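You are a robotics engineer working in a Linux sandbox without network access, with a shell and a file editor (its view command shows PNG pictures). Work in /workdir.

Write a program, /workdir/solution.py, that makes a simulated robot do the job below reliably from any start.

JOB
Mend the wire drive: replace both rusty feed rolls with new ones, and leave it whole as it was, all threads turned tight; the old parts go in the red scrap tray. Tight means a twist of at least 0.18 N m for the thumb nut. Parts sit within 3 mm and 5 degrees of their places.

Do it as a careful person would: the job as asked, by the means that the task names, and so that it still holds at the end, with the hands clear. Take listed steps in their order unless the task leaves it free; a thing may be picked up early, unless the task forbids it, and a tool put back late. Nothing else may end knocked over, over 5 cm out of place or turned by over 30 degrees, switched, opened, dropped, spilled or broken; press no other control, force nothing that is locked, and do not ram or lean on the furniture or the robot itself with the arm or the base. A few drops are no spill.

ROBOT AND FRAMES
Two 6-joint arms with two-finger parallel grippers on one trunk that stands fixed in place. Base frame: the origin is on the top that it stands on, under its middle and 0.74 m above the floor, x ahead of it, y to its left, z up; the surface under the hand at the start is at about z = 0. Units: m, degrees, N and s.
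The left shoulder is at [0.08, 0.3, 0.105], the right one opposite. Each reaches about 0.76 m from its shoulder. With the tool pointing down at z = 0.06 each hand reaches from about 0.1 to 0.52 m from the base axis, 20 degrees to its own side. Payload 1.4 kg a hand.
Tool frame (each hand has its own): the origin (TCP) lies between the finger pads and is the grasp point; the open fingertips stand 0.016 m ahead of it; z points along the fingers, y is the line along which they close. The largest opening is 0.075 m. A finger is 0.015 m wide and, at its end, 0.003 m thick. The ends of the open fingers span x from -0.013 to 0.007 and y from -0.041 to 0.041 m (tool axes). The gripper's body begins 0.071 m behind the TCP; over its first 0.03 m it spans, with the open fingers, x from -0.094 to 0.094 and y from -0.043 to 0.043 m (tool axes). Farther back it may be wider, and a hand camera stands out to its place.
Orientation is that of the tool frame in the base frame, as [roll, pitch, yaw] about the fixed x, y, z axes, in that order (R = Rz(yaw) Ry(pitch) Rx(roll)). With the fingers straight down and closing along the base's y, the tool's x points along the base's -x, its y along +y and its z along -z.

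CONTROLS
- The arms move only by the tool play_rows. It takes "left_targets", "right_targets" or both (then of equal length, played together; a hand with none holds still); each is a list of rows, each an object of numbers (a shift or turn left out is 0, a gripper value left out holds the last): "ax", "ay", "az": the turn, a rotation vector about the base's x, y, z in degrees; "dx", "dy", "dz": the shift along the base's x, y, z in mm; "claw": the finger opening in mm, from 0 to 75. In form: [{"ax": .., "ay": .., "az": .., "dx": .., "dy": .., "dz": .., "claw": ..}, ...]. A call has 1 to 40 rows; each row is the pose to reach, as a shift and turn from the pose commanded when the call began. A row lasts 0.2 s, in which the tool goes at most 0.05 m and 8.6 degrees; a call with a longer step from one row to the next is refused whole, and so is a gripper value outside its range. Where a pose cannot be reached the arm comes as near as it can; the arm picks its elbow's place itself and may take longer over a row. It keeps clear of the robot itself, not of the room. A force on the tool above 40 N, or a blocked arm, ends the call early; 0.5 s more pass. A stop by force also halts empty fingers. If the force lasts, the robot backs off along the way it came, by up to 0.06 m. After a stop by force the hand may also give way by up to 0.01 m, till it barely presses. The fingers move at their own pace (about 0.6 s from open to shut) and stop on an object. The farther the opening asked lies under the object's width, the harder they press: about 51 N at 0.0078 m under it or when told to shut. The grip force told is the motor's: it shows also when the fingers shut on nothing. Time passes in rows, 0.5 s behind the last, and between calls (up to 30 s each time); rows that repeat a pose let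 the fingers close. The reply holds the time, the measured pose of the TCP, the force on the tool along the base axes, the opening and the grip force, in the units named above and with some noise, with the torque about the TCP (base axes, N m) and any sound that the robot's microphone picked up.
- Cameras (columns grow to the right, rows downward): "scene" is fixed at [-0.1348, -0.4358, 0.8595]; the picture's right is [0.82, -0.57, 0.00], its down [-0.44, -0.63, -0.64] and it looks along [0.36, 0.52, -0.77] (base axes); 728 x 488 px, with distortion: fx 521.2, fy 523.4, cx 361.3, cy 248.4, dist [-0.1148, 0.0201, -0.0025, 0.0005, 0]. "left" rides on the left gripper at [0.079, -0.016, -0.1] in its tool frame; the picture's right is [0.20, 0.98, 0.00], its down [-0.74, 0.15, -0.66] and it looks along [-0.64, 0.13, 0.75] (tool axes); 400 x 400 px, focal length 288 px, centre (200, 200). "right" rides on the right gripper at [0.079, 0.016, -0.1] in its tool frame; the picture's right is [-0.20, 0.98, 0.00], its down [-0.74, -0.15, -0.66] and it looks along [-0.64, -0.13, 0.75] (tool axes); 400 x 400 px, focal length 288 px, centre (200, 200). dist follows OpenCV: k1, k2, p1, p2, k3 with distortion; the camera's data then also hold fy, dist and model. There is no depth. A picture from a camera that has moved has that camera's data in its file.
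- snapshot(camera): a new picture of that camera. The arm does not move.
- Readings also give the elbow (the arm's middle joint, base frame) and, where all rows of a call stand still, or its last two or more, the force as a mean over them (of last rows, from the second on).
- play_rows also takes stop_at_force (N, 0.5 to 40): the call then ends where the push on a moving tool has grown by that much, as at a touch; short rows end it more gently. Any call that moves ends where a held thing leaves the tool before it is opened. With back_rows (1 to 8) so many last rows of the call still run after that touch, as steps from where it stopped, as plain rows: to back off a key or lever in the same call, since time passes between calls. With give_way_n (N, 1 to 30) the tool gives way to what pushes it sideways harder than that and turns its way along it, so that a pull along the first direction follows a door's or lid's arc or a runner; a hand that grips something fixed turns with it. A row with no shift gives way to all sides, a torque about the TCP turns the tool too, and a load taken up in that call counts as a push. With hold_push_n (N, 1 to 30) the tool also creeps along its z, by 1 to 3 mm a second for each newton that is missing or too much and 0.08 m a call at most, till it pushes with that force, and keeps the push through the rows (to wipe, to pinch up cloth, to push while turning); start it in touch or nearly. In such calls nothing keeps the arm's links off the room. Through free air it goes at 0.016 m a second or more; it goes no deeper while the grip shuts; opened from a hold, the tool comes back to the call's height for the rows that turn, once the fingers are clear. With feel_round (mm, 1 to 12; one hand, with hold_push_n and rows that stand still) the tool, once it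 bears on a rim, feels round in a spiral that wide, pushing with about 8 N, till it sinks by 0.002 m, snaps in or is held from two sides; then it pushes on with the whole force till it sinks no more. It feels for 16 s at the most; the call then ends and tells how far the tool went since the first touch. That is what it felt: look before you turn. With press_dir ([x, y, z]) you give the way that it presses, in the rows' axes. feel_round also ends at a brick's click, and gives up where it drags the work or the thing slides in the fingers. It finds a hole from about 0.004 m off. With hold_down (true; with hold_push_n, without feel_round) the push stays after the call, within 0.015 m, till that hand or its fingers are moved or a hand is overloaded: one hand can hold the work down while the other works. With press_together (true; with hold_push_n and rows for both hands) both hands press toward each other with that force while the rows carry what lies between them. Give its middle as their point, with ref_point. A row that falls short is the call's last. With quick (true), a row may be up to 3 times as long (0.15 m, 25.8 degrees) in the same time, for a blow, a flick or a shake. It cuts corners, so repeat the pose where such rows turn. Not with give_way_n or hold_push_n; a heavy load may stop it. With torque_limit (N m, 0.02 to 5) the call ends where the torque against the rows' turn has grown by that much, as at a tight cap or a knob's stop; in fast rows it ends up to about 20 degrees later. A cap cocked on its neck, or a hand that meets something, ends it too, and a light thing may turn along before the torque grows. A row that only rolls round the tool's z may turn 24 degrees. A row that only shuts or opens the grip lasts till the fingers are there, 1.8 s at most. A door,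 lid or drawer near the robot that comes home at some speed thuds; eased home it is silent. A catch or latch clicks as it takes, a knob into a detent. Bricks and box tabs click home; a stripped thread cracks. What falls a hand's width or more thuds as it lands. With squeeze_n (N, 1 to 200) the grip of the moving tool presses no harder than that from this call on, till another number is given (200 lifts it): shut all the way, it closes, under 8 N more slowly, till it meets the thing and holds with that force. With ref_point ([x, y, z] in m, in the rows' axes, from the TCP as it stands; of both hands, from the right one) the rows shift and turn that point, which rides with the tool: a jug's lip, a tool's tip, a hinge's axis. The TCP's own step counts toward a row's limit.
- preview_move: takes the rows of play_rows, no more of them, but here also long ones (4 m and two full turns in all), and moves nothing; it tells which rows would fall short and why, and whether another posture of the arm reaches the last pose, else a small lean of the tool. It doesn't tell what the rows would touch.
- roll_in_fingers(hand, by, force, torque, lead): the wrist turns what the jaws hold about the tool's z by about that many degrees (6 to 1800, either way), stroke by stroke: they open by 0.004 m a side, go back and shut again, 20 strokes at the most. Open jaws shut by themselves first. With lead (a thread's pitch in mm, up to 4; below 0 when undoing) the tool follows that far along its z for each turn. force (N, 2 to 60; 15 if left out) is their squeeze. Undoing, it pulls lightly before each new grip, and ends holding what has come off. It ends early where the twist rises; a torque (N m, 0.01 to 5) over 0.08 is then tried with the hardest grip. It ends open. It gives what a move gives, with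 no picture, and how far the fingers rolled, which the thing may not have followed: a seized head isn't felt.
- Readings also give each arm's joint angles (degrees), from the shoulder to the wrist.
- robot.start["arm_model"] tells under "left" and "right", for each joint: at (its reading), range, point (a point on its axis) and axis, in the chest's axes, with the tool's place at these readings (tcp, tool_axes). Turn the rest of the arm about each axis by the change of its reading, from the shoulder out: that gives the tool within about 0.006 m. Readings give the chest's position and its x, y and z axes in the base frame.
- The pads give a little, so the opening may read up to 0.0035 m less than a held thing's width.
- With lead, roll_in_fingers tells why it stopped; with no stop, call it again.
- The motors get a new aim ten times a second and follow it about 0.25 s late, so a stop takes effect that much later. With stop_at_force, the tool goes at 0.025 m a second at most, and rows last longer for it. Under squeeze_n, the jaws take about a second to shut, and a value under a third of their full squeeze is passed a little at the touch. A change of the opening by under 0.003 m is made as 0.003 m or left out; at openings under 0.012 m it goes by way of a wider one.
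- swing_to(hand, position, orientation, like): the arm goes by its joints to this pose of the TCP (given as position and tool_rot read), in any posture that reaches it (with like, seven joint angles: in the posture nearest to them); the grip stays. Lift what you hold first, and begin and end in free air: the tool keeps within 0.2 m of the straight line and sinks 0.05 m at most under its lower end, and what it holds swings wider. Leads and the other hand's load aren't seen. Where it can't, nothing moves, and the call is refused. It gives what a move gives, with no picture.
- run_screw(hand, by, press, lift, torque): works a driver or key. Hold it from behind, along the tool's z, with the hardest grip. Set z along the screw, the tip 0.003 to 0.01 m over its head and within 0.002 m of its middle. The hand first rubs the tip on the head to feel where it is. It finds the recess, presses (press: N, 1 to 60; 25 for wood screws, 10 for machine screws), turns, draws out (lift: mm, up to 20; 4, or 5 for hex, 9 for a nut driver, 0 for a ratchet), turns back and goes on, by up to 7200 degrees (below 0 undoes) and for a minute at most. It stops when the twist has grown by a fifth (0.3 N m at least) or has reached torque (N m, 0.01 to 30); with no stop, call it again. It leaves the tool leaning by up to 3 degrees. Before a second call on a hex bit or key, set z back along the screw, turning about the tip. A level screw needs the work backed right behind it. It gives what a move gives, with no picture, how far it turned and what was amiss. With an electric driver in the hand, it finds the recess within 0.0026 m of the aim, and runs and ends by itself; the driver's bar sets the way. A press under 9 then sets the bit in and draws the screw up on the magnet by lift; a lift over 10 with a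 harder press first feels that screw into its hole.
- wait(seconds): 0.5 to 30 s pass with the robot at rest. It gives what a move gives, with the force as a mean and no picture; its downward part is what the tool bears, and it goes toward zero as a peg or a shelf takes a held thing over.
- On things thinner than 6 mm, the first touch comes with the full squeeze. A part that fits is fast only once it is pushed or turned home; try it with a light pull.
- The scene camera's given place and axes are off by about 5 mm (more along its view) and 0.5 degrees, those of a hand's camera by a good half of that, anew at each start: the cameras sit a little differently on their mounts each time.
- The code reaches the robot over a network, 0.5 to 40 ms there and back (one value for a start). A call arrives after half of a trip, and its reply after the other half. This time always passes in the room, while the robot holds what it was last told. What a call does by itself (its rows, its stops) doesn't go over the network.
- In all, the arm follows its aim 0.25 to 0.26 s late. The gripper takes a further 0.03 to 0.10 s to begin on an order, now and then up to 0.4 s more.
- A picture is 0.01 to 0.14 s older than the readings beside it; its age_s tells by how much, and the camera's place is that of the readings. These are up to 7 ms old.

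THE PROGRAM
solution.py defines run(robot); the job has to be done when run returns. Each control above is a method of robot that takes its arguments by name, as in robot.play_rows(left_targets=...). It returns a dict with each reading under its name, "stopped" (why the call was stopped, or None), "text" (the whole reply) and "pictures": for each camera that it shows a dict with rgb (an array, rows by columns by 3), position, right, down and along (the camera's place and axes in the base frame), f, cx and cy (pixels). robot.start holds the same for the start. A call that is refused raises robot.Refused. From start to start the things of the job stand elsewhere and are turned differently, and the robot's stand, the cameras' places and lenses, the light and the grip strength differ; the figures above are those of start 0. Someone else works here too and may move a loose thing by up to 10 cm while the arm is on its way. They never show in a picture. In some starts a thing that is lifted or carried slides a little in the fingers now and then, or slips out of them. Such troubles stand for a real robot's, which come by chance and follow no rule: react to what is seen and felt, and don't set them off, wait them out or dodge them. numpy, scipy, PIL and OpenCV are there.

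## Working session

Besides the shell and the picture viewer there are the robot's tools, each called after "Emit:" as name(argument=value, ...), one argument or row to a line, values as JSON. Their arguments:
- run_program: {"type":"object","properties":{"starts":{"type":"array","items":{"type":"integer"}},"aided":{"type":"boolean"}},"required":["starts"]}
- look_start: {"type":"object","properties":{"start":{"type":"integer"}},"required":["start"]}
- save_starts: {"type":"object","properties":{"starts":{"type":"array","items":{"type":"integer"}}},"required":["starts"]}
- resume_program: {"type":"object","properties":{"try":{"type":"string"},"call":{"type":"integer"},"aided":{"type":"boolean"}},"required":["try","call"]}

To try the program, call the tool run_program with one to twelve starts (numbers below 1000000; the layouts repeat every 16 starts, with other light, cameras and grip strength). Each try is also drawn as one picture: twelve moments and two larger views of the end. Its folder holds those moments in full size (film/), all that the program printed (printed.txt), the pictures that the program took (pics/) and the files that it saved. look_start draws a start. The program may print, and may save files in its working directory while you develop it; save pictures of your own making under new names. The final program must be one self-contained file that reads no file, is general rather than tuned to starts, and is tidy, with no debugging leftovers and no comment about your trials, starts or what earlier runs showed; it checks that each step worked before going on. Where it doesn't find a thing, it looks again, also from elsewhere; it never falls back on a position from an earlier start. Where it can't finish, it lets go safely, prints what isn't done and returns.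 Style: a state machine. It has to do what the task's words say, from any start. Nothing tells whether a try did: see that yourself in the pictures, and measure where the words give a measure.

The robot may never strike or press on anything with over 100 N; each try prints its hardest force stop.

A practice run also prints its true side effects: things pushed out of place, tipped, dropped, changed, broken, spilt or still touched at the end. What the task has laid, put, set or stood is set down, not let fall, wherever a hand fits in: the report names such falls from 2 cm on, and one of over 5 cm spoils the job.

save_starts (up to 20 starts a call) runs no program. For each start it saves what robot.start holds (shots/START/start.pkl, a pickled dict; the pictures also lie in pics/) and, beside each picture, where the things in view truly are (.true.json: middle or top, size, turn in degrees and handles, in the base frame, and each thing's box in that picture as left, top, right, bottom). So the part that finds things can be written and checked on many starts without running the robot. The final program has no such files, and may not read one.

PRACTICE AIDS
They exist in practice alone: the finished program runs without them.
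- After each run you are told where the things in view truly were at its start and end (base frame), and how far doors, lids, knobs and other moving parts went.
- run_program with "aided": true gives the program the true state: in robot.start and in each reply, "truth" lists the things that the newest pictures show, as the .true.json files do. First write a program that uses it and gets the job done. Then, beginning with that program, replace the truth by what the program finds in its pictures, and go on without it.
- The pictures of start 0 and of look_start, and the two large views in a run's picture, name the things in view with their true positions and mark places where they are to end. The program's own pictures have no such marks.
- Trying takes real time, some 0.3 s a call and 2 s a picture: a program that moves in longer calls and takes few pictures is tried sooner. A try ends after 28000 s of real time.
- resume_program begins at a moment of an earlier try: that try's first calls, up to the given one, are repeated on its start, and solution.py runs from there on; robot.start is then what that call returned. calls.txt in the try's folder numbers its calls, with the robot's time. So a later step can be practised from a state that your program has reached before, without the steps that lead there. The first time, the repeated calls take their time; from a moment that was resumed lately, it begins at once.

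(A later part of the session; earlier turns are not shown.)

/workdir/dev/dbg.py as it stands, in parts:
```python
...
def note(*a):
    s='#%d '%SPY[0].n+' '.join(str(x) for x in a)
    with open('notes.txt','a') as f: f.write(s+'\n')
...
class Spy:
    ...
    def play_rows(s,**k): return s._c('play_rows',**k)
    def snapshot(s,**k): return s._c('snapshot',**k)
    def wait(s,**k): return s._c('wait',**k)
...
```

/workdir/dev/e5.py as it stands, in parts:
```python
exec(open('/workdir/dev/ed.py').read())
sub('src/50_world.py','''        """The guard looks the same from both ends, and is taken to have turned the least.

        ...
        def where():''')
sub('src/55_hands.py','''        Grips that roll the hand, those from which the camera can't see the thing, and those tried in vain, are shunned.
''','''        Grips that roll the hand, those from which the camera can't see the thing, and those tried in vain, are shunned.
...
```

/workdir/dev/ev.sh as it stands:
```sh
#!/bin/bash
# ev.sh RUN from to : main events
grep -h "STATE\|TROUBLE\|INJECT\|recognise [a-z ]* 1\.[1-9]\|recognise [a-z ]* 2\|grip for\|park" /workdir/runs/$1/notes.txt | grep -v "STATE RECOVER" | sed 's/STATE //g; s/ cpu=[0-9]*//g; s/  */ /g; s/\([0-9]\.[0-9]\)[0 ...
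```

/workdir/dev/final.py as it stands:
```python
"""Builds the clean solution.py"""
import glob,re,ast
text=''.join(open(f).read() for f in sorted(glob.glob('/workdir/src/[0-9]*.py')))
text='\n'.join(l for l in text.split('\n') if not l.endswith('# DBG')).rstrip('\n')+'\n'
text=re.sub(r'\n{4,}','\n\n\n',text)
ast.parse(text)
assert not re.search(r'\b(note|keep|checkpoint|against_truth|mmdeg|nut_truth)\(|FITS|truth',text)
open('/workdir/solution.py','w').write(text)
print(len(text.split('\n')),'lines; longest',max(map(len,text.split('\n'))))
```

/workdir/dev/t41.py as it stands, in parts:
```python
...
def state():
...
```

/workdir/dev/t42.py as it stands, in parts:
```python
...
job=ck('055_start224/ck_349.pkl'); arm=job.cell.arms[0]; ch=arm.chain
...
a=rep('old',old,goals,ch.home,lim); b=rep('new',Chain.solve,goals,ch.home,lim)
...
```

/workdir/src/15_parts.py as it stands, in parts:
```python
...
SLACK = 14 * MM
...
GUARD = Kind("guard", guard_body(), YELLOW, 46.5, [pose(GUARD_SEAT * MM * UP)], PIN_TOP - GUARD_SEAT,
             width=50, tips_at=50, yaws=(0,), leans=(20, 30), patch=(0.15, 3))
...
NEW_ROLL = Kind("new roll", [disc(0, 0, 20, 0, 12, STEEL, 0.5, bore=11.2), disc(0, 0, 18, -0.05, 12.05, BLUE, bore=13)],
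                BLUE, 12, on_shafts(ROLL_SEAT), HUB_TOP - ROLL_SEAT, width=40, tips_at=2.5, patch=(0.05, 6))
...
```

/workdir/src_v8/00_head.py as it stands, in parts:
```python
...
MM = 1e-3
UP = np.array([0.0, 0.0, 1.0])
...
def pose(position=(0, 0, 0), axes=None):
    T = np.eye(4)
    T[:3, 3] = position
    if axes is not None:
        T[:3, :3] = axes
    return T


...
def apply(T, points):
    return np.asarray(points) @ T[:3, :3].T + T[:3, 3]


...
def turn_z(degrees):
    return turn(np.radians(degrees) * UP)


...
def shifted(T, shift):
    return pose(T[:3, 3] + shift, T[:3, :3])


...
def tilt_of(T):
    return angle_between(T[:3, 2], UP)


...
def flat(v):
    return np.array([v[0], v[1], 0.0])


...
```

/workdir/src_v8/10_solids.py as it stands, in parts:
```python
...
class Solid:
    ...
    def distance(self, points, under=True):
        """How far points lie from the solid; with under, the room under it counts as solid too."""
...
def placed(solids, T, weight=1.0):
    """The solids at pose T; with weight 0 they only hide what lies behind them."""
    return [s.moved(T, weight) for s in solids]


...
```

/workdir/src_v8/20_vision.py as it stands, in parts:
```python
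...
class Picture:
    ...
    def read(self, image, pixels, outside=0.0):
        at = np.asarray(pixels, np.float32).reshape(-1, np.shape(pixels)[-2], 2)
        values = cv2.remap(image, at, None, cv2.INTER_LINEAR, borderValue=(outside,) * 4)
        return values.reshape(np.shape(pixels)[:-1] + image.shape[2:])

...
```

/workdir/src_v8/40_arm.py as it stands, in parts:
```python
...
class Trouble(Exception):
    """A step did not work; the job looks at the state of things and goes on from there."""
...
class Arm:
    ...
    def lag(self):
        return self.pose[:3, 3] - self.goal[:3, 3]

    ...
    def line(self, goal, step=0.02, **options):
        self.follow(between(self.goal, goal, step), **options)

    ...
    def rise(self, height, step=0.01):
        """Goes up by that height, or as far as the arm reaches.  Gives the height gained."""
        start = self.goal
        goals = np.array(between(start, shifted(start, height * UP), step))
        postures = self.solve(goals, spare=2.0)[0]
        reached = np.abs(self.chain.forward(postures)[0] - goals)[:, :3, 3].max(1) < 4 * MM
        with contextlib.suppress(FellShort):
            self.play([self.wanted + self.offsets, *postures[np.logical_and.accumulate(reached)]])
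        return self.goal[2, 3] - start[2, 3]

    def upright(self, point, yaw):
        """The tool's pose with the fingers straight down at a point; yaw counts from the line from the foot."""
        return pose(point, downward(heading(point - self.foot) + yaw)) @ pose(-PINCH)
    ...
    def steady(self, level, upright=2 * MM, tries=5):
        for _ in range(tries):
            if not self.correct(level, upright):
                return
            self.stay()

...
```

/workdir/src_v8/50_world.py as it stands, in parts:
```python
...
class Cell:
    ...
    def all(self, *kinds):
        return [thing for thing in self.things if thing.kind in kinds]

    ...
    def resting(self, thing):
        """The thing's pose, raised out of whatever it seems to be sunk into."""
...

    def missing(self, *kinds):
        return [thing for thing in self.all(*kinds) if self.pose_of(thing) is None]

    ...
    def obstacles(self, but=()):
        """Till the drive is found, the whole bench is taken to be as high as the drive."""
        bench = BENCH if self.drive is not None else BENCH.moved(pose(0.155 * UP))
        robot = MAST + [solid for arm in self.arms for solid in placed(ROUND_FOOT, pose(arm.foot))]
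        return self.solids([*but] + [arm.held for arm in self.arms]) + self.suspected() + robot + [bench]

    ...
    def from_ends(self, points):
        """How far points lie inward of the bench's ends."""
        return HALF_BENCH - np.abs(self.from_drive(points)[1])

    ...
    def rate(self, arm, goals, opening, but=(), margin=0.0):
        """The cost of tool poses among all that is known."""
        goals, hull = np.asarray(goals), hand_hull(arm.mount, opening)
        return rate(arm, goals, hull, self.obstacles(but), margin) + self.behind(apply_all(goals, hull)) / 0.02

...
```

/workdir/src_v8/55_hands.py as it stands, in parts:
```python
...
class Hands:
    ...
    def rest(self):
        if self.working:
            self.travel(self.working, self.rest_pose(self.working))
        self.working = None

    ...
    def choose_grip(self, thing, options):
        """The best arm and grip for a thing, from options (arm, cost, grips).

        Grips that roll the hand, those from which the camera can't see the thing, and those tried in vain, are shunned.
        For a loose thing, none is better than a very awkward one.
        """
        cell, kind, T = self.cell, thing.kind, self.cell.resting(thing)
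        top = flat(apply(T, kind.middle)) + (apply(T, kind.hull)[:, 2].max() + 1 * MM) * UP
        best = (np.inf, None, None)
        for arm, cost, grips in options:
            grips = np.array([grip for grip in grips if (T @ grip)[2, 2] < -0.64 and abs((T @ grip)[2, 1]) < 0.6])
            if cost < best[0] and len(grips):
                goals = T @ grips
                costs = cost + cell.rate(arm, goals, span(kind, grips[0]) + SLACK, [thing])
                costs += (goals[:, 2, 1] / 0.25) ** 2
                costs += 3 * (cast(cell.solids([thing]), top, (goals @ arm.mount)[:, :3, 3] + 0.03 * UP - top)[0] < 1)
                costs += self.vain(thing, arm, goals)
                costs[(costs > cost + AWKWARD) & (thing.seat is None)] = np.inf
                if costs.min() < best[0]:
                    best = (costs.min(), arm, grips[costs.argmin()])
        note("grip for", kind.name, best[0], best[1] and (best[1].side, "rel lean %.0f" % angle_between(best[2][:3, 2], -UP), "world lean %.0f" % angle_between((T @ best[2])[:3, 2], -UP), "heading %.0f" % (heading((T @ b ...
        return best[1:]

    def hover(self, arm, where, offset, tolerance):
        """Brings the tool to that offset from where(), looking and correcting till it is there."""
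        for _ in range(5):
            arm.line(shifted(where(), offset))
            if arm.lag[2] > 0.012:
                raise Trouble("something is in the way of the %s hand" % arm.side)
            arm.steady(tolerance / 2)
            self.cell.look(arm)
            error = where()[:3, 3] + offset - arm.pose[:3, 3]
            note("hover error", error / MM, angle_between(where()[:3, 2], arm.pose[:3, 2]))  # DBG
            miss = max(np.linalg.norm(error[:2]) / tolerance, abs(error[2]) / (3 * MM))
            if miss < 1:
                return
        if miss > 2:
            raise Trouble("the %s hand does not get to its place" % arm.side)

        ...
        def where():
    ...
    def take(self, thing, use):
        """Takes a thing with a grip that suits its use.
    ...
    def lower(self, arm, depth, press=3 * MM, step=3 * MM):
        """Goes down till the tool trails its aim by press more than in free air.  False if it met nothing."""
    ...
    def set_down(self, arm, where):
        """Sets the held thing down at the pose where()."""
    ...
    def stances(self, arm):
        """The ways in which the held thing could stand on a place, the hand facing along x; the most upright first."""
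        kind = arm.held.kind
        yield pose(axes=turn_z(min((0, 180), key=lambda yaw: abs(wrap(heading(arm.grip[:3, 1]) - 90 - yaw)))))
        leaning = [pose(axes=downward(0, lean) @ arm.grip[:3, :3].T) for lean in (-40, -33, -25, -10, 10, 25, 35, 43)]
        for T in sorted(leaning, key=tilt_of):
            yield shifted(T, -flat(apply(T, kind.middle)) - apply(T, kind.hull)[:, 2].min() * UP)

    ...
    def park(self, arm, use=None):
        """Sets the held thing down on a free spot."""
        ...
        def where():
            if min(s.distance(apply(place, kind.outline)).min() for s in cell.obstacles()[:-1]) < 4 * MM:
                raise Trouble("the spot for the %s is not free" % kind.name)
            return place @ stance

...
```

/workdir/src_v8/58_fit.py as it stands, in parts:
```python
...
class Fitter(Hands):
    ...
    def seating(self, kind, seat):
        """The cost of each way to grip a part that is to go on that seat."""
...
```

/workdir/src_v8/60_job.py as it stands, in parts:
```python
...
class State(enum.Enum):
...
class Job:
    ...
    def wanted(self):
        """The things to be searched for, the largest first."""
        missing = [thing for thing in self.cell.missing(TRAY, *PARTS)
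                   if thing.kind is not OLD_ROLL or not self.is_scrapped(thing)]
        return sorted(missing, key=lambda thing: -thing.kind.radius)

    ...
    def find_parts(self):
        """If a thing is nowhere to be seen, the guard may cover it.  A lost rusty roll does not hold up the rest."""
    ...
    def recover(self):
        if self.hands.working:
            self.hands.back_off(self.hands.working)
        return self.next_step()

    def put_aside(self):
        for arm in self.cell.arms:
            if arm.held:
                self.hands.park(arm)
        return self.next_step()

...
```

```bash
cd /workdir; grep -l "fell short" runs/0[5-6]*/printed.txt | while read f; do echo "$f: $(grep -h 'fell short' $f | cut -d: -f1 | sort | uniq -c | tr '\n' ' ' | tr -s ' ')"; done; grep -h "out of reach" runs/0[5-6]*/notes.txt | sed 's/.*(row [0-9]*: //' | cut -c1-110 | sort | uniq -c | sort -rn | head -20; cat dev/x12.py | head -40
cat > solution.py <<'E'
def show(robot):
    for t in robot.snapshot(camera="right").get("truth", []) + robot.snapshot(camera="scene").get("truth", []):
        if "guard" in t["name"] or "new" in t["name"]:
            print(t["name"], t.get("centre"), t.get("tilt"), t.get("yaw"))
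def run(robot):
    print(robot.start["right_position"], robot.start["right_tool_rot"])
    show(robot)
    robot.play_rows(right_targets=[{"dz": 20}, {"dz": 40}, {"dz": 60}])
    robot.wait(seconds=1)
    show(robot)
E
```

```text
runs/059_start322/printed.txt:  1 ROLL_ON 
runs/059_start328/printed.txt:  1 ROLL_ON 
runs/064_start413/printed.txt:  5 GUARD_ON 1 RECOVER 
runs/064_start417/printed.txt:  1 TIGHTEN 
import sys
def experiment(job):
    st=job.robot.start
    natural=False
    rng=np.random.default_rng(int(abs(st['left_position'][0])*1e5+abs(st['right_position'][2])*1e7))
    left=[0 if natural or st['t']>0.5 else 3]; pending=[None]
    note('INJECT budget',left[0])
    _play,_lift=Arm.play,Hands.lift
    def lift(self,arm,thing,height,grip):
        pending[0]=None
        if left[0] and rng.random()<(0.15 if thing.kind is NUT else 0.5): pending[0]=('go',int(rng.integers(3,15)))
        _lift(self,arm,thing,height,grip)
    def play(self,postures,claw=None,**options):
        if SPY[0].last['t']>2600+st['t']: raise SystemError('time cap')
        if pending[0] and self.held and sys._getframe(1).f_code.co_name==pending[0][0]:
            mode,frac=pending[0]; pending[0]=None; left[0]-=1
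            _play(self,postures[:max(1,min(frac,len(postures)-1))])
            held=self.held; note('INJECT',held.kind.name,mode,job.cell.pose_of(held)[:3,3]/MM)
            self.held=None; self.stay(claw=min(OPEN,self.width+0.012)); self.stay(claw=0); self.held=held
            raise Trouble('injected slip')
        _play(self,postures,claw,**options)
    Arm.play,Hands.lift=play,lift
    try: job.run()
    except SystemError: print('time cap')
```

Emit:
resume_program(
  try="064_start413",
  call=356,
  aided=true,
)

```text
start 413: the program ran to its end; ended at 573 s after 6 calls; force stops 0; side effects: wd roll1 is still touched; picture: runs/067_start413/film.png
truly, at the start (base frame, m): new feed roll middle [0.357, -0.3, 0.018], turned -49.0 degrees; new feed roll middle [0.393, -0.416, 0.006], turned -117.0 degrees; roll guard middle [0.288, -0.1, 0.111], turned -90.0 degrees; scrap top [0.37, 0.2, 0.004], turned -90.0 degrees; peg board middle [0.322, -0.291, 0.01], turned -130.0 degrees; red scrap tray middle [0.37, 0.2, 0.015], turned -90.0 degrees; leaflet middle [0.629, -0.021, 0.133], turned -88.0 degrees
truly, at the end (base frame, m): new feed roll middle [0.304, -0.067, 0.096], turned 135.0 degrees; new feed roll middle [0.324, -0.488, 0.09], turned -117.0 degrees; thumb nut middle [0.293, -0.383, 0.009], turned 94.0 degrees; thumb nut middle [0.146, -0.049, 0.009], turned -154.0 degrees; roll guard middle [0.235, -0.537, 0.025], turned -168.0 degrees; rusty feed roll middle [0.368, 0.173, 0.01], turned -79.0 degrees; scrap top [0.37, 0.2, 0.004], turned -90.0 degrees; peg board middle [0.322, -0.289, 0.01], turned -130.0 degrees; red scrap tray middle [0.37, 0.2, 0.015], turned -90.0 degrees
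[0.3223, -0.5005, 0.0462] [174.0, 29.0, 41.7]
new feed roll [0.304, -0.067, 0.096] 0 135.0
new feed roll [0.324, -0.487, 0.03] 1 -117.0
roll guard [0.236, -0.524, 0.033] 0 179.0
new feed roll [0.304, -0.067, 0.096] 0 135.0
new feed roll [0.324, -0.487, 0.03] 1 -117.0
roll guard [0.236, -0.524, 0.033] 0 179.0
new feed roll [0.304, -0.067, 0.096] 0 135.0
new feed roll [0.324, -0.488, 0.09] 1 -117.0
roll guard [0.235, -0.537, 0.025] 58 -168.0
new feed roll [0.304, -0.067, 0.096] 0 135.0
new feed roll [0.324, -0.488, 0.09] 1 -117.0
roll guard [0.235, -0.537, 0.025] 58 -168.0
```

```bash
cd /workdir; cp dev/solution_clean_063.py solution.py
```

```text
(no output)
```

```bash
cd /workdir; python3 - <<'E'
def sub(f,a,b):
    t=open(f).read(); assert t.count(a)==1,(f,a,t.count(a)); open(f,'w').write(t.replace(a,b))
sub('src/50_world.py','''    def missing(self, *kinds):
''','''    def is_covered(self, thing):
        """Whether a loose part lies partly under the loose guard, and would tip that over on its way up."""
        guard = self.all(GUARD)[0]
        if thing is guard or thing.T is None or guard.T is None:
            return False
        way = np.vstack([apply(thing.T, thing.kind.hull) + rise * UP for rise in (0.025, 0.04, 0.055)])
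        return min(s.distance(way).min() for s in placed(GUARD.solids, guard.T)) < 3 * MM

    def missing(self, *kinds):
''')
sub('src/55_hands.py','''        cell, kind, T = self.cell, thing.kind, self.cell.resting(thing)
        top = flat''','''        cell, kind, T = self.cell, thing.kind, self.cell.resting(thing)
        if cell.is_covered(thing):
            return None, None
        top = flat''')
sub('src/55_hands.py','''            arm.line(shifted(where(), offset))
            if arm.lag[2] > 0.012:
                raise Trouble("something is in the way of the %s hand" % arm.side)
            arm.steady(tolerance / 2)
''','''            with contextlib.suppress(FellShort):
                arm.line(shifted(where(), offset))
                if arm.lag[2] > 0.012:
                    raise Trouble("something is in the way of the %s hand" % arm.side)
                arm.steady(tolerance / 2)
''')
E
diff -r src src_v8
cat > dev/x13.py <<'E'
def experiment(job):
    cell,hands=job.cell,job.hands
    while job.state is not State.GUARD_OFF: job.state=getattr(job,job.state.name.lower())()
    arm=hands.take(job.guard,hands.seating(GUARD,0))
    stance=next(hands.stances(arm)); opts=[]
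    for roll in cell.all(NEW_ROLL):
        if roll.T[2,3]>0.006 or tilt_of(roll.T)>5: continue
        for yaw in range(0,360,15):
            for c in ([.036,.088],[-.036,.088],[.036,-.088],[-.036,-.088],[.04,.03],[-.04,.03]):
                P=pose(flat(roll.T[:3,3])-turn_z(yaw)@[*c,0],turn_z(yaw))
                pts=apply(P,GUARD.outline)
                if min(s.distance(pts).min() for s in cell.obstacles([roll])[:-1])>0.015 and cell.from_ends(pts).min()>0.05 and pts[:,0].min()>0.05:
                    opts.append((P,roll))
    if not opts: print('no option'); return
    costs=cell.rate(arm,[P@stance@arm.grip for P,_ in opts],arm.span+SLACK)+np.random.default_rng(1).random(len(opts))*2
    P,roll=opts[costs.argmin()]
    note('INJECT',costs.min(),P[:3,3]/MM,roll.T[:3,3]/MM)
    hands.set_down(arm,lambda:P@stance)
    print('covered',[cell.is_covered(r) for r in cell.all(NEW_ROLL)])
    def guard_truth(tag):
        job.robot.snapshot(camera='scene'); print(tag,[(t['centre'],t['tilt']) for t in SPY[0].truth if t['name']=='roll guard'])
    guard_truth('set')
    def attempt(f):
        for k in range(6):
            try: return f()
            except Trouble as e:
                print('trouble',e); job.recover()
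                if any(a.held for a in cell.arms): job.put_aside()
                while job.wanted(): job.find_parts()
    attempt(lambda:hands.park(hands.take(roll,hands.seating(NEW_ROLL,0))))
    hands.rest(); guard_truth('after')
    attempt(job.guard_on); attempt(job.press_guard); hands.rest(); print('fast',job.guard.fast)
E
dev/mk.sh x13
```

```text
diff -r src/50_world.py src_v8/50_world.py
70,77d69
<     def is_covered(self, thing):
<         """Whether a loose part lies partly under the loose guard, and would tip that over on its way up."""
<         guard = self.all(GUARD)[0]
<         if thing is guard or thing.T is None or guard.T is None:
<             return False
<         way = np.vstack([apply(thing.T, thing.kind.hull) + rise * UP for rise in (0.025, 0.04, 0.055)])
<         return min(s.distance(way).min() for s in placed(GUARD.solids, guard.T)) < 3 * MM
< 
diff -r src/55_hands.py src_v8/55_hands.py
151,152d150
<         if cell.is_covered(thing):
<             return None, None
172,176c170,173
<             with contextlib.suppress(FellShort):
<                 arm.line(shifted(where(), offset))
<                 if arm.lag[2] > 0.012:
<                     raise Trouble("something is in the way of the %s hand" % arm.side)
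<                 arm.steady(tolerance / 2)
---
>             arm.line(shifted(where(), offset))
>             if arm.lag[2] > 0.012:
>                 raise Trouble("something is in the way of the %s hand" % arm.side)
>             arm.steady(tolerance / 2)
```

Emit:
run_program(
  starts=[413,416,417,420,422,423],
  aided=true,
)

```text
start 413: the program ran to its end; ended at 261 s after 184 calls; force stops 0; side effects: none; picture: runs/068_start413/film.png
truly, at the start (base frame, m): new feed roll middle [0.357, -0.3, 0.018], turned -49.0 degrees; new feed roll middle [0.393, -0.416, 0.006], turned -117.0 degrees; roll guard middle [0.288, -0.1, 0.111], turned -90.0 degrees; scrap top [0.37, 0.2, 0.004], turned -90.0 degrees; peg board middle [0.322, -0.291, 0.01], turned -130.0 degrees; red scrap tray middle [0.37, 0.2, 0.015], turned -90.0 degrees; leaflet middle [0.629, -0.021, 0.133], turned -88.0 degrees
truly, at the end (base frame, m): new feed roll middle [0.357, -0.3, 0.018], turned -49.0 degrees; new feed roll middle [0.415, -0.419, 0.006], turned 163.0 degrees; roll guard middle [0.288, -0.1, 0.111], turned -90.0 degrees; scrap top [0.37, 0.2, 0.004], turned -90.0 degrees; peg board middle [0.322, -0.291, 0.01], turned -130.0 degrees; red scrap tray middle [0.37, 0.2, 0.015], turned -90.0 degrees
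covered [np.False_, np.True_]
set [([0.316, -0.474, 0.033], 0)]
after [([0.235, -0.524, 0.033], 0)]
fast True

start 416: the program ran to its end; ended at 311 s after 191 calls; force stops 0; side effects: none; picture: runs/068_start416/film.png
truly, at the start (base frame, m): new feed roll middle [0.147, -0.223, 0.006], turned -41.0 degrees; new feed roll middle [0.163, -0.049, 0.006], turned 6.0 degrees; roll guard middle [0.238, 0.0, 0.111], turned -90.0 degrees; scrap top [0.32, 0.3, 0.004], turned -90.0 degrees; red scrap tray middle [0.32, 0.3, 0.015], turned -90.0 degrees; peg board middle [0.25, -0.27, 0.01], turned -90.0 degrees; leaflet middle [0.625, 0.11, 0.133], turned -100.0 degrees
truly, at the end (base frame, m): new feed roll middle [0.147, -0.223, 0.006], turned -41.0 degrees; new feed roll middle [0.385, -0.446, 0.006], turned 30.0 degrees; roll guard middle [0.238, 0.0, 0.111], turned -90.0 degrees; scrap top [0.32, 0.3, 0.004], turned -90.0 degrees; red scrap tray middle [0.32, 0.3, 0.015], turned -90.0 degrees; peg board middle [0.25, -0.27, 0.01], turned -90.0 degrees
covered [np.False_, np.True_]
set [([0.122, -0.079, 0.033], 0)]
after [([0.2, 0.498, 0.033], 0)]
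fast True

start 417: the program ran to its end; ended at 281 s after 201 calls; force stops 0; side effects: none; picture: runs/068_start417/film.png
truly, at the start (base frame, m): new feed roll middle [0.433, -0.29, 0.006], turned 124.0 degrees; new feed roll middle [0.286, -0.463, 0.006], turned -33.0 degrees; roll guard middle [0.288, -0.05, 0.111], turned -90.0 degrees; scrap top [0.37, 0.25, 0.004], turned -90.0 degrees; red scrap tray middle [0.37, 0.25, 0.015], turned -90.0 degrees; peg board middle [0.3, -0.32, 0.01], turned -90.0 degrees; leaflet middle [0.67, -0.036, 0.133], turned -96.0 degrees
truly, at the end (base frame, m): new feed roll middle [0.205, -0.506, 0.006], turned -68.0 degrees; roll guard middle [0.288, -0.05, 0.111], turned -90.0 degrees; scrap top [0.37, 0.25, 0.004], turned -90.0 degrees; peg board middle [0.3, -0.32, 0.01], turned -90.0 degrees; red scrap tray middle [0.37, 0.25, 0.015], turned -90.0 degrees
covered [np.False_, np.True_]
set [([0.21, -0.52, 0.033], 0)]
after [([0.389, -0.489, 0.033], 0)]
fast True

start 420: the program ran to its end; ended at 347 s after 205 calls; force stops 0; side effects: none; picture: runs/068_start420/film.png
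truly, at the start (base frame, m): new feed roll middle [0.213, -0.101, 0.006], turned 35.0 degrees; new feed roll middle [0.172, -0.007, 0.006], turned 85.0 degrees; roll guard middle [0.238, 0.05, 0.111], turned -90.0 degrees; scrap top [0.32, 0.35, 0.004], turned -90.0 degrees; red scrap tray middle [0.32, 0.35, 0.015], turned -90.0 degrees; peg board middle [0.25, -0.22, 0.01], turned -90.0 degrees; leaflet middle [0.55, -0.02, 0.133], turned -99.0 degrees
truly, at the end (base frame, m): new feed roll middle [0.213, -0.101, 0.006], turned 35.0 degrees; new feed roll middle [0.421, 0.527, 0.006], turned -33.0 degrees; roll guard middle [0.238, 0.05, 0.111], turned -90.0 degrees; scrap top [0.32, 0.35, 0.004], turned -90.0 degrees; red scrap tray middle [0.32, 0.35, 0.015], turned -90.0 degrees; peg board middle [0.25, -0.22, 0.01], turned -90.0 degrees
covered [np.True_, np.False_]
set [([0.122, 0.072, 0.033], 0)]
after [([0.239, 0.544, 0.033], 0)]
fast True

start 422: the program ran to its end; ended at 303 s after 192 calls; force stops 0; side effects: none; picture: runs/068_start422/film.png
truly, at the start (base frame, m): new feed roll middle [0.21, -0.126, 0.006], turned -48.0 degrees; new feed roll middle [0.46, -0.191, 0.006], turned -32.0 degrees; roll guard middle [0.288, -0.1, 0.111], turned -90.0 degrees; scrap top [0.37, 0.2, 0.004], turned -90.0 degrees; red scrap tray middle [0.37, 0.2, 0.015], turned -90.0 degrees; peg board middle [0.3, -0.37, 0.01], turned -90.0 degrees; leaflet middle [0.671, -0.204, 0.133], turned -86.0 degrees
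truly, at the end (base frame, m): new feed roll middle [0.46, -0.191, 0.006], turned -32.0 degrees; roll guard middle [0.288, -0.1, 0.111], turned -90.0 degrees; scrap top [0.37, 0.2, 0.004], turned -90.0 degrees; peg board middle [0.3, -0.37, 0.01], turned -90.0 degrees; red scrap tray middle [0.37, 0.2, 0.015], turned -90.0 degrees
covered [np.False_, np.True_]
set [([0.173, -0.156, 0.033], 0)]
after [([0.238, -0.554, 0.033], 0)]
fast True

start 423: the program ran to its end; ended at 314 s after 193 calls; force stops 0; side effects: none; picture: runs/068_start423/film.png
truly, at the start (base frame, m): new feed roll middle [0.236, -0.023, 0.006], turned 72.0 degrees; new feed roll middle [0.114, -0.113, 0.006], turned 166.0 degrees; roll guard middle [0.288, 0.1, 0.111], turned -90.0 degrees; scrap top [0.37, 0.4, 0.004], turned -90.0 degrees; red scrap tray middle [0.37, 0.4, 0.015], turned -90.0 degrees; peg board middle [0.3, -0.17, 0.01], turned -90.0 degrees; leaflet middle [0.622, 0.18, 0.133], turned -76.0 degrees
truly, at the end (base frame, m): new feed roll middle [0.162, 0.067, 0.006], turned 60.0 degrees; new feed roll middle [0.114, -0.113, 0.006], turned 166.0 degrees; roll guard middle [0.288, 0.1, 0.111], turned -90.0 degrees; scrap top [0.37, 0.4, 0.004], turned -90.0 degrees; red scrap tray middle [0.37, 0.4, 0.015], turned -90.0 degrees; peg board middle [0.3, -0.17, 0.01], turned -90.0 degrees
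covered [np.True_, np.False_]
set [([0.185, -0.034, 0.033], 0)]
after [([0.207, 0.466, 0.033], 0)]
fast True
```

```bash
cd /workdir; cp dev/solution_clean_063.py solution.py; for d in runs/068_*; do echo "== $d"; dev/ev.sh ${d##*/}; done
```

```text
== runs/068_start413
#28 grip for guard 1.1 (right, r20, w20, h-2, 0.05)
#42 INJECT 0.3 [ 301.5 -470.3 0. ] [ 376.7 -412.1 -3.3]
#57 grip for guard 0.1 (right, r0, w0, h-30, 0.05)
#67 park guard [ 220. -520. 0.] -91.4 tilt 0
#79 grip for new roll 3.6 (right, r10, w10, h-11, 0.04)
#92 park new roll [ 400. -420. 0.] -91.1 tilt 0
#108 grip for guard 0.9 (right, r20, w20, h-92, 0.05)
== runs/068_start416
#24 grip for guard 1.6 (left, r20, w20, h0, 0.05)
#39 INJECT 3.1 [120.9 -77.6 0. ] [160.9 -47.6 -4. ]
#55 grip for guard 1.1 (left, r10, w10, h1, 0.05)
#67 park guard [200. 500. 0.] 88.6 tilt 0
#80 grip for new roll 6.1 (right, r40, w40, h22, 0.04)
#94 park new roll [ 380. -440. 0.] 46.2 tilt 0
#112 grip for guard 1.2 (left, r20, w20, h89, 0.05)
== runs/068_start417
#28 grip for guard 1.4 (right, r20, w20, h-1, 0.05)
#43 INJECT 0.5 [ 203.6 -510.6 0. ] [ 279.3 -453. -1.7]
#59 grip for guard 0.1 (right, r0, w0, h-75, 0.05)
#70 park guard [ 380. -480. 0.] -29.4 tilt 0
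#80 grip for new roll 3.8 (right, r10, w10, h-27, 0.04)
#91 park new roll [ 200. -500. 0.] -54.2 tilt 0
#106 grip for guard 1.2 (right, r20, w20, h-28, 0.05)
== runs/068_start420
#28 grip for guard 1.3 (left, r20, w20, h-1, 0.05)
#44 INJECT 5.2 [123. 65.9 0. ] [180.6 -9.7 -6. ]
#60 grip for guard 1.2 (left, r10, w10, h-165, 0.05)
#77 park guard [240. 540. 0.] 88.8 tilt 0
#90 grip for new roll 6.3 (left, r15, w15, h-139, 0.04)
#109 park new roll [420. 520. 0.] 102.0 tilt 0
#126 grip for guard 1.0 (left, r20, w20, h89, 0.05)
== runs/068_start422
#32 grip for guard 1.1 (right, r20, w20, h-1, 0.05)
#46 INJECT 1.0 [ 159.1 -161.5 0. ] [ 199.1 -131.5 -3.7]
#61 grip for guard 0.7 (right, r10, w10, h-0, 0.05)
#71 park guard [ 220. -560. 0.] -91.9 tilt 0
#83 grip for new roll 5.5 (right, r30, w30, h-6, 0.04)
#94 park new roll [180. 80. 0.] 71.0 tilt 0
#108 grip for guard 0.9 (right, r20, w20, h-92, 0.05)
== runs/068_start423
#36 grip for guard 1.1 (left, r20, w20, h-1, 0.05)
#48 INJECT 1.0 [183.1 -41.3 0. ] [229.1 -21.6 -3.4]
#63 grip for guard 0.4 (left, r0, w0, h-120, 0.05)
#74 park guard [200. 460. 0.] 14.0 tilt 0
#88 grip for new roll 3.8 (left, r0, w0, h-88, 0.04)
#99 park new roll [160. 60. 0.] -100.1 tilt 0
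#114 grip for guard 1.3 (left, r20, w20, h14, 0.05)
```

```bash
cd /workdir; python3 dev/final.py; cp solution.py dev/solution_clean_069.py; cp -r src src_v9; diff dev/solution_clean_063.py solution.py | grep -c '^[<>]'; python3 -m pyflakes solution.py 2>&1 | head
```

```text
2541 lines; longest 120
19
python3.13: No module named pyflakes
```

Emit:
run_program(
  starts=[504,505,506,507,508,509,510,511,512,513,514,515],
  aided=false,
)

```text
start 504: the program ran to its end; ended at 979 s after 653 calls; force stops 0; side effects: none; picture: runs/069_start504/film.png
truly, at the start (base frame, m): new feed roll middle [0.086, -0.119, 0.006], turned 172.0 degrees; roll guard middle [0.188, 0.0, 0.111], turned -90.0 degrees; scrap top [0.27, 0.3, 0.004], turned -90.0 degrees; red scrap tray middle [0.27, 0.3, 0.015], turned -90.0 degrees; peg board middle [0.2, -0.27, 0.01], turned -90.0 degrees; leaflet middle [0.552, 0.015, 0.133], turned -94.0 degrees
truly, at the end (base frame, m): roll guard middle [0.188, 0.0, 0.111], turned -90.0 degrees; rusty feed roll middle [0.27, 0.27, 0.01], turned 0.0 degrees; rusty feed roll middle [0.27, 0.328, 0.01], turned 61.0 degrees; scrap top [0.27, 0.3, 0.004], turned -90.0 degrees; red scrap tray middle [0.27, 0.3, 0.015], turned -90.0 degrees; peg board middle [0.2, -0.27, 0.01], turned -90.0 degrees
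done: rusty rolls in the tray, 2 of 2
done: new rolls on their shafts, 2 of 2
done: thumb nuts tight, 2 of 2
done: guard clicked home, 1 of 1

start 505: the program ran to its end; ended at 1051 s after 674 calls; force stops 0; side effects: none; picture: runs/069_start505/film.png
truly, at the start (base frame, m): new feed roll middle [0.363, -0.272, 0.006], turned 119.0 degrees; new feed roll middle [0.242, -0.208, 0.018], turned 42.0 degrees; roll guard middle [0.288, -0.05, 0.111], turned -90.0 degrees; scrap top [0.37, 0.25, 0.004], turned -90.0 degrees; red scrap tray middle [0.37, 0.25, 0.015], turned -90.0 degrees; peg board middle [0.189, -0.23, 0.01], turned -124.0 degrees; leaflet middle [0.642, -0.156, 0.133], turned -87.0 degrees
truly, at the end (base frame, m): roll guard middle [0.288, -0.05, 0.111], turned -90.0 degrees; rusty feed roll middle [0.369, 0.221, 0.01], turned 40.0 degrees; rusty feed roll middle [0.37, 0.279, 0.01], turned 31.0 degrees; scrap top [0.37, 0.25, 0.004], turned -90.0 degrees; red scrap tray middle [0.37, 0.25, 0.015], turned -90.0 degrees; peg board middle [0.184, -0.235, 0.01], turned -125.0 degrees
NUT_ON: the thumb nut is not where it was
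done: rusty rolls in the tray, 2 of 2
done: new rolls on their shafts, 2 of 2
done: thumb nuts tight, 2 of 2
done: guard clicked home, 1 of 1

start 506: the program ran to its end; ended at 995 s after 670 calls; force stops 0; side effects: none; picture: runs/069_start506/film.png
truly, at the start (base frame, m): new feed roll middle [0.183, -0.173, 0.006], turned -104.0 degrees; new feed roll middle [0.427, -0.313, 0.006], turned 27.0 degrees; roll guard middle [0.288, -0.1, 0.111], turned -90.0 degrees; scrap top [0.37, 0.2, 0.004], turned -90.0 degrees; red scrap tray middle [0.37, 0.2, 0.015], turned -90.0 degrees; peg board middle [0.3, -0.37, 0.01], turned -90.0 degrees; leaflet middle [0.617, -0.047, 0.133], turned -93.0 degrees
truly, at the end (base frame, m): roll guard middle [0.288, -0.1, 0.111], turned -90.0 degrees; rusty feed roll middle [0.369, 0.17, 0.01], turned -59.0 degrees; rusty feed roll middle [0.371, 0.236, 0.01], turned 20.0 degrees; scrap top [0.37, 0.2, 0.004], turned -90.0 degrees; peg board middle [0.3, -0.37, 0.01], turned -90.0 degrees; red scrap tray middle [0.37, 0.2, 0.015], turned -90.0 degrees
done: rusty rolls in the tray, 2 of 2
done: new rolls on their shafts, 2 of 2
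done: thumb nuts tight, 2 of 2
done: guard clicked home, 1 of 1

start 507: the program ran to its end; ended at 959 s after 637 calls; force stops 0; side effects: none; picture: runs/069_start507/film.png
truly, at the start (base frame, m): new feed roll middle [0.114, -0.105, 0.006], turned 7.0 degrees; new feed roll middle [0.336, 0.03, 0.006], turned -165.0 degrees; roll guard middle [0.188, 0.1, 0.111], turned -90.0 degrees; scrap top [0.27, 0.4, 0.004], turned -90.0 degrees; red scrap tray middle [0.27, 0.4, 0.015], turned -90.0 degrees; peg board middle [0.2, -0.17, 0.01], turned -90.0 degrees; leaflet middle [0.54, 0.025, 0.133], turned -82.0 degrees
truly, at the end (base frame, m): roll guard middle [0.188, 0.1, 0.111], turned -90.0 degrees; rusty feed roll middle [0.27, 0.37, 0.01], turned 80.0 degrees; rusty feed roll middle [0.269, 0.43, 0.01], turned -20.0 degrees; scrap top [0.27, 0.4, 0.004], turned -90.0 degrees; red scrap tray middle [0.27, 0.4, 0.015], turned -90.0 degrees; peg board middle [0.2, -0.17, 0.01], turned -90.0 degrees
done: rusty rolls in the tray, 2 of 2
done: new rolls on their shafts, 2 of 2
done: thumb nuts tight, 2 of 2
done: guard clicked home, 1 of 1

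start 508: the program ran to its end; ended at 1022 s after 662 calls; force stops 0; side effects: none; picture: runs/069_start508/film.png
truly, at the start (base frame, m): new feed roll middle [0.221, -0.29, 0.006], turned 75.0 degrees; new feed roll middle [0.285, -0.234, 0.006], turned 87.0 degrees; roll guard middle [0.288, -0.1, 0.111], turned -90.0 degrees; scrap top [0.37, 0.2, 0.004], turned -90.0 degrees; red scrap tray middle [0.37, 0.2, 0.015], turned -90.0 degrees; peg board middle [0.3, -0.37, 0.01], turned -90.0 degrees; leaflet middle [0.656, -0.046, 0.133], turned -91.0 degrees
truly, at the end (base frame, m): roll guard middle [0.288, -0.1, 0.111], turned -90.0 degrees; rusty feed roll middle [0.371, 0.167, 0.01], turned -61.0 degrees; rusty feed roll middle [0.37, 0.231, 0.01], turned -99.0 degrees; scrap top [0.37, 0.2, 0.004], turned -90.0 degrees; peg board middle [0.3, -0.37, 0.01], turned -90.0 degrees; red scrap tray middle [0.37, 0.2, 0.015], turned -90.0 degrees
ROLL_ON: the new roll is not where it was
SCRAP_ROLL: the rusty roll is not where it was
done: rusty rolls in the tray, 2 of 2
done: new rolls on their shafts, 2 of 2
done: thumb nuts tight, 2 of 2
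done: guard clicked home, 1 of 1

start 509: the program ran to its end; ended at 1038 s after 655 calls; force stops 0; side effects: none; picture: runs/069_start509/film.png
truly, at the start (base frame, m): new feed roll middle [0.357, -0.3, 0.018], turned -49.0 degrees; new feed roll middle [0.393, -0.416, 0.006], turned -117.0 degrees; roll guard middle [0.288, -0.1, 0.111], turned -90.0 degrees; rusty feed roll middle [0.304, -0.067, 0.096], turned -90.0 degrees; rusty feed roll middle [0.304, -0.133, 0.096], turned -90.0 degrees; scrap top [0.37, 0.2, 0.004], turned -90.0 degrees; peg board middle [0.322, -0.291, 0.01], turned -130.0 degrees; red scrap tray middle [0.37, 0.2, 0.015], turned -90.0 degrees; leaflet middle [0.629, -0.021, 0.133], turned -88.0 degrees
truly, at the end (base frame, m): new feed roll middle [0.304, -0.067, 0.096], turned -79.0 degrees; new feed roll middle [0.304, -0.133, 0.096], turned -28.0 degrees; roll guard middle [0.288, -0.1, 0.111], turned -90.0 degrees; rusty feed roll middle [0.368, 0.171, 0.01], turned -13.0 degrees; rusty feed roll middle [0.374, 0.233, 0.01], turned 11.0 degrees; scrap top [0.37, 0.2, 0.004], turned -90.0 degrees; peg board middle [0.322, -0.291, 0.01], turned -130.0 degrees; red scrap tray middle [0.37, 0.2, 0.015], turned -90.0 degrees
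done: rusty rolls in the tray, 2 of 2
done: new rolls on their shafts, 2 of 2
done: thumb nuts tight, 2 of 2
done: guard clicked home, 1 of 1

start 510: the program ran to its end; ended at 973 s after 630 calls; force stops 0; side effects: none; picture: runs/069_start510/film.png
truly, at the start (base frame, m): new feed roll middle [0.185, -0.064, 0.006], turned -102.0 degrees; new feed roll middle [0.335, -0.149, 0.006], turned 142.0 degrees; roll guard middle [0.288, 0.0, 0.111], turned -90.0 degrees; scrap top [0.37, 0.3, 0.004], turned -90.0 degrees; red scrap tray middle [0.37, 0.3, 0.015], turned -90.0 degrees; peg board middle [0.3, -0.27, 0.01], turned -90.0 degrees; leaflet middle [0.622, -0.102, 0.133], turned -83.0 degrees
truly, at the end (base frame, m): roll guard middle [0.288, 0.0, 0.111], turned -90.0 degrees; rusty feed roll middle [0.368, 0.271, 0.01], turned -10.0 degrees; rusty feed roll middle [0.369, 0.331, 0.01], turned -20.0 degrees; scrap top [0.37, 0.3, 0.004], turned -90.0 degrees; red scrap tray middle [0.37, 0.3, 0.015], turned -90.0 degrees; peg board middle [0.3, -0.27, 0.01], turned -90.0 degrees
done: rusty rolls in the tray, 2 of 2
done: new rolls on their shafts, 2 of 2
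done: thumb nuts tight, 2 of 2
done: guard clicked home, 1 of 1

start 511: the program ran to its end; ended at 1008 s after 670 calls; force stops 0; side effects: none; picture: runs/069_start511/film.png
truly, at the start (base frame, m): new feed roll middle [0.418, -0.259, 0.006], turned -73.0 degrees; roll guard middle [0.288, 0.0, 0.111], turned -90.0 degrees; rusty feed roll middle [0.304, 0.033, 0.096], turned -90.0 degrees; rusty feed roll middle [0.304, -0.033, 0.096], turned -90.0 degrees; scrap top [0.37, 0.3, 0.004], turned -90.0 degrees; red scrap tray middle [0.37, 0.3, 0.015], turned -90.0 degrees; peg board middle [0.3, -0.27, 0.01], turned -90.0 degrees; leaflet middle [0.66, -0.102, 0.133], turned -90.0 degrees
truly, at the end (base frame, m): new feed roll middle [0.304, -0.033, 0.096], turned 8.0 degrees; roll guard middle [0.288, 0.0, 0.111], turned -90.0 degrees; rusty feed roll middle [0.368, 0.271, 0.01], turned -11.0 degrees; rusty feed roll middle [0.369, 0.33, 0.01], turned 41.0 degrees; scrap top [0.37, 0.3, 0.004], turned -90.0 degrees; red scrap tray middle [0.37, 0.3, 0.015], turned -90.0 degrees; peg board middle [0.3, -0.27, 0.01], turned -90.0 degrees
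done: rusty rolls in the tray, 2 of 2
done: new rolls on their shafts, 2 of 2
done: thumb nuts tight, 2 of 2
done: guard clicked home, 1 of 1

start 512: the program ran to its end; ended at 971 s after 667 calls; force stops 0; side effects: none; picture: runs/069_start512/film.png
truly, at the start (base frame, m): new feed roll middle [0.147, -0.223, 0.006], turned -41.0 degrees; new feed roll middle [0.163, -0.049, 0.006], turned 6.0 degrees; roll guard middle [0.238, 0.0, 0.111], turned -90.0 degrees; scrap top [0.32, 0.3, 0.004], turned -90.0 degrees; red scrap tray middle [0.32, 0.3, 0.015], turned -90.0 degrees; peg board middle [0.25, -0.27, 0.01], turned -90.0 degrees; leaflet middle [0.625, 0.11, 0.133], turned -100.0 degrees
truly, at the end (base frame, m): roll guard middle [0.238, 0.0, 0.111], turned -90.0 degrees; rusty feed roll middle [0.316, 0.27, 0.01], turned -10.0 degrees; rusty feed roll middle [0.319, 0.33, 0.01], turned -20.0 degrees; scrap top [0.32, 0.3, 0.004], turned -90.0 degrees; red scrap tray middle [0.32, 0.3, 0.015], turned -90.0 degrees; peg board middle [0.25, -0.27, 0.01], turned -90.0 degrees
done: rusty rolls in the tray, 2 of 2
done: new rolls on their shafts, 2 of 2
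done: thumb nuts tight, 2 of 2
done: guard clicked home, 1 of 1

start 513: the program ran to its end; ended at 960 s after 638 calls; force stops 0; side effects: none; picture: runs/069_start513/film.png
truly, at the start (base frame, m): new feed roll middle [0.433, -0.29, 0.006], turned 124.0 degrees; new feed roll middle [0.286, -0.463, 0.006], turned -33.0 degrees; roll guard middle [0.288, -0.05, 0.111], turned -90.0 degrees; scrap top [0.37, 0.25, 0.004], turned -90.0 degrees; red scrap tray middle [0.37, 0.25, 0.015], turned -90.0 degrees; peg board middle [0.3, -0.32, 0.01], turned -90.0 degrees; leaflet middle [0.67, -0.036, 0.133], turned -96.0 degrees
truly, at the end (base frame, m): roll guard middle [0.288, -0.05, 0.111], turned -90.0 degrees; rusty feed roll middle [0.367, 0.22, 0.01], turned -10.0 degrees; rusty feed roll middle [0.371, 0.281, 0.01], turned -8.0 degrees; scrap top [0.37, 0.25, 0.004], turned -90.0 degrees; peg board middle [0.3, -0.32, 0.01], turned -90.0 degrees; red scrap tray middle [0.37, 0.25, 0.015], turned -90.0 degrees
done: rusty rolls in the tray, 2 of 2
done: new rolls on their shafts, 2 of 2
done: thumb nuts tight, 2 of 2
done: guard clicked home, 1 of 1

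start 514: the program ran to its end; ended at 988 s after 632 calls; force stops 0; side effects: none; picture: runs/069_start514/film.png
truly, at the start (base frame, m): new feed roll middle [0.278, -0.081, 0.013], turned -5.0 degrees; new feed roll middle [0.101, 0.072, 0.006], turned 56.0 degrees; roll guard middle [0.188, 0.05, 0.111], turned -90.0 degrees; scrap top [0.27, 0.35, 0.004], turned -90.0 degrees; red scrap tray middle [0.27, 0.35, 0.015], turned -90.0 degrees; peg board middle [0.278, -0.174, 0.01], turned -67.0 degrees; leaflet middle [0.554, 0.157, 0.133], turned -88.0 degrees
truly, at the end (base frame, m): roll guard middle [0.188, 0.05, 0.111], turned -90.0 degrees; rusty feed roll middle [0.269, 0.321, 0.01], turned -2.0 degrees; rusty feed roll middle [0.27, 0.378, 0.01], turned 70.0 degrees; scrap top [0.27, 0.35, 0.004], turned -90.0 degrees; red scrap tray middle [0.27, 0.35, 0.015], turned -90.0 degrees; peg board middle [0.278, -0.174, 0.01], turned -67.0 degrees
ROLL_ON: the new roll can't be made out
done: rusty rolls in the tray, 2 of 2
done: new rolls on their shafts, 2 of 2
done: thumb nuts tight, 2 of 2
done: guard clicked home, 1 of 1

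start 515: the program ran to its end; ended at 1007 s after 662 calls; force stops 0; side effects: none; picture: runs/069_start515/film.png
truly, at the start (base frame, m): new feed roll middle [0.427, -0.239, 0.006], turned 134.0 degrees; new feed roll middle [0.227, -0.132, 0.006], turned -162.0 degrees; roll guard middle [0.288, 0.0, 0.111], turned -90.0 degrees; rusty feed roll middle [0.304, 0.033, 0.096], turned -90.0 degrees; rusty feed roll middle [0.304, -0.033, 0.096], turned -90.0 degrees; scrap top [0.37, 0.3, 0.004], turned -90.0 degrees; red scrap tray middle [0.37, 0.3, 0.015], turned -90.0 degrees; peg board middle [0.3, -0.27, 0.01], turned -90.0 degrees; leaflet middle [0.628, 0.013, 0.133], turned -105.0 degrees
truly, at the end (base frame, m): new feed roll middle [0.304, -0.033, 0.096], turned -144.0 degrees; new feed roll middle [0.304, 0.033, 0.096], turned -165.0 degrees; roll guard middle [0.288, 0.0, 0.111], turned -90.0 degrees; rusty feed roll middle [0.368, 0.27, 0.01], turned -15.0 degrees; rusty feed roll middle [0.369, 0.33, 0.01], turned 41.0 degrees; scrap top [0.37, 0.3, 0.004], turned -90.0 degrees; red scrap tray middle [0.37, 0.3, 0.015], turned -90.0 degrees; peg board middle [0.3, -0.27, 0.01], turned -90.0 degrees
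done: rusty rolls in the tray, 2 of 2
done: new rolls on their shafts, 2 of 2
done: thumb nuts tight, 2 of 2
done: guard clicked home, 1 of 1
```

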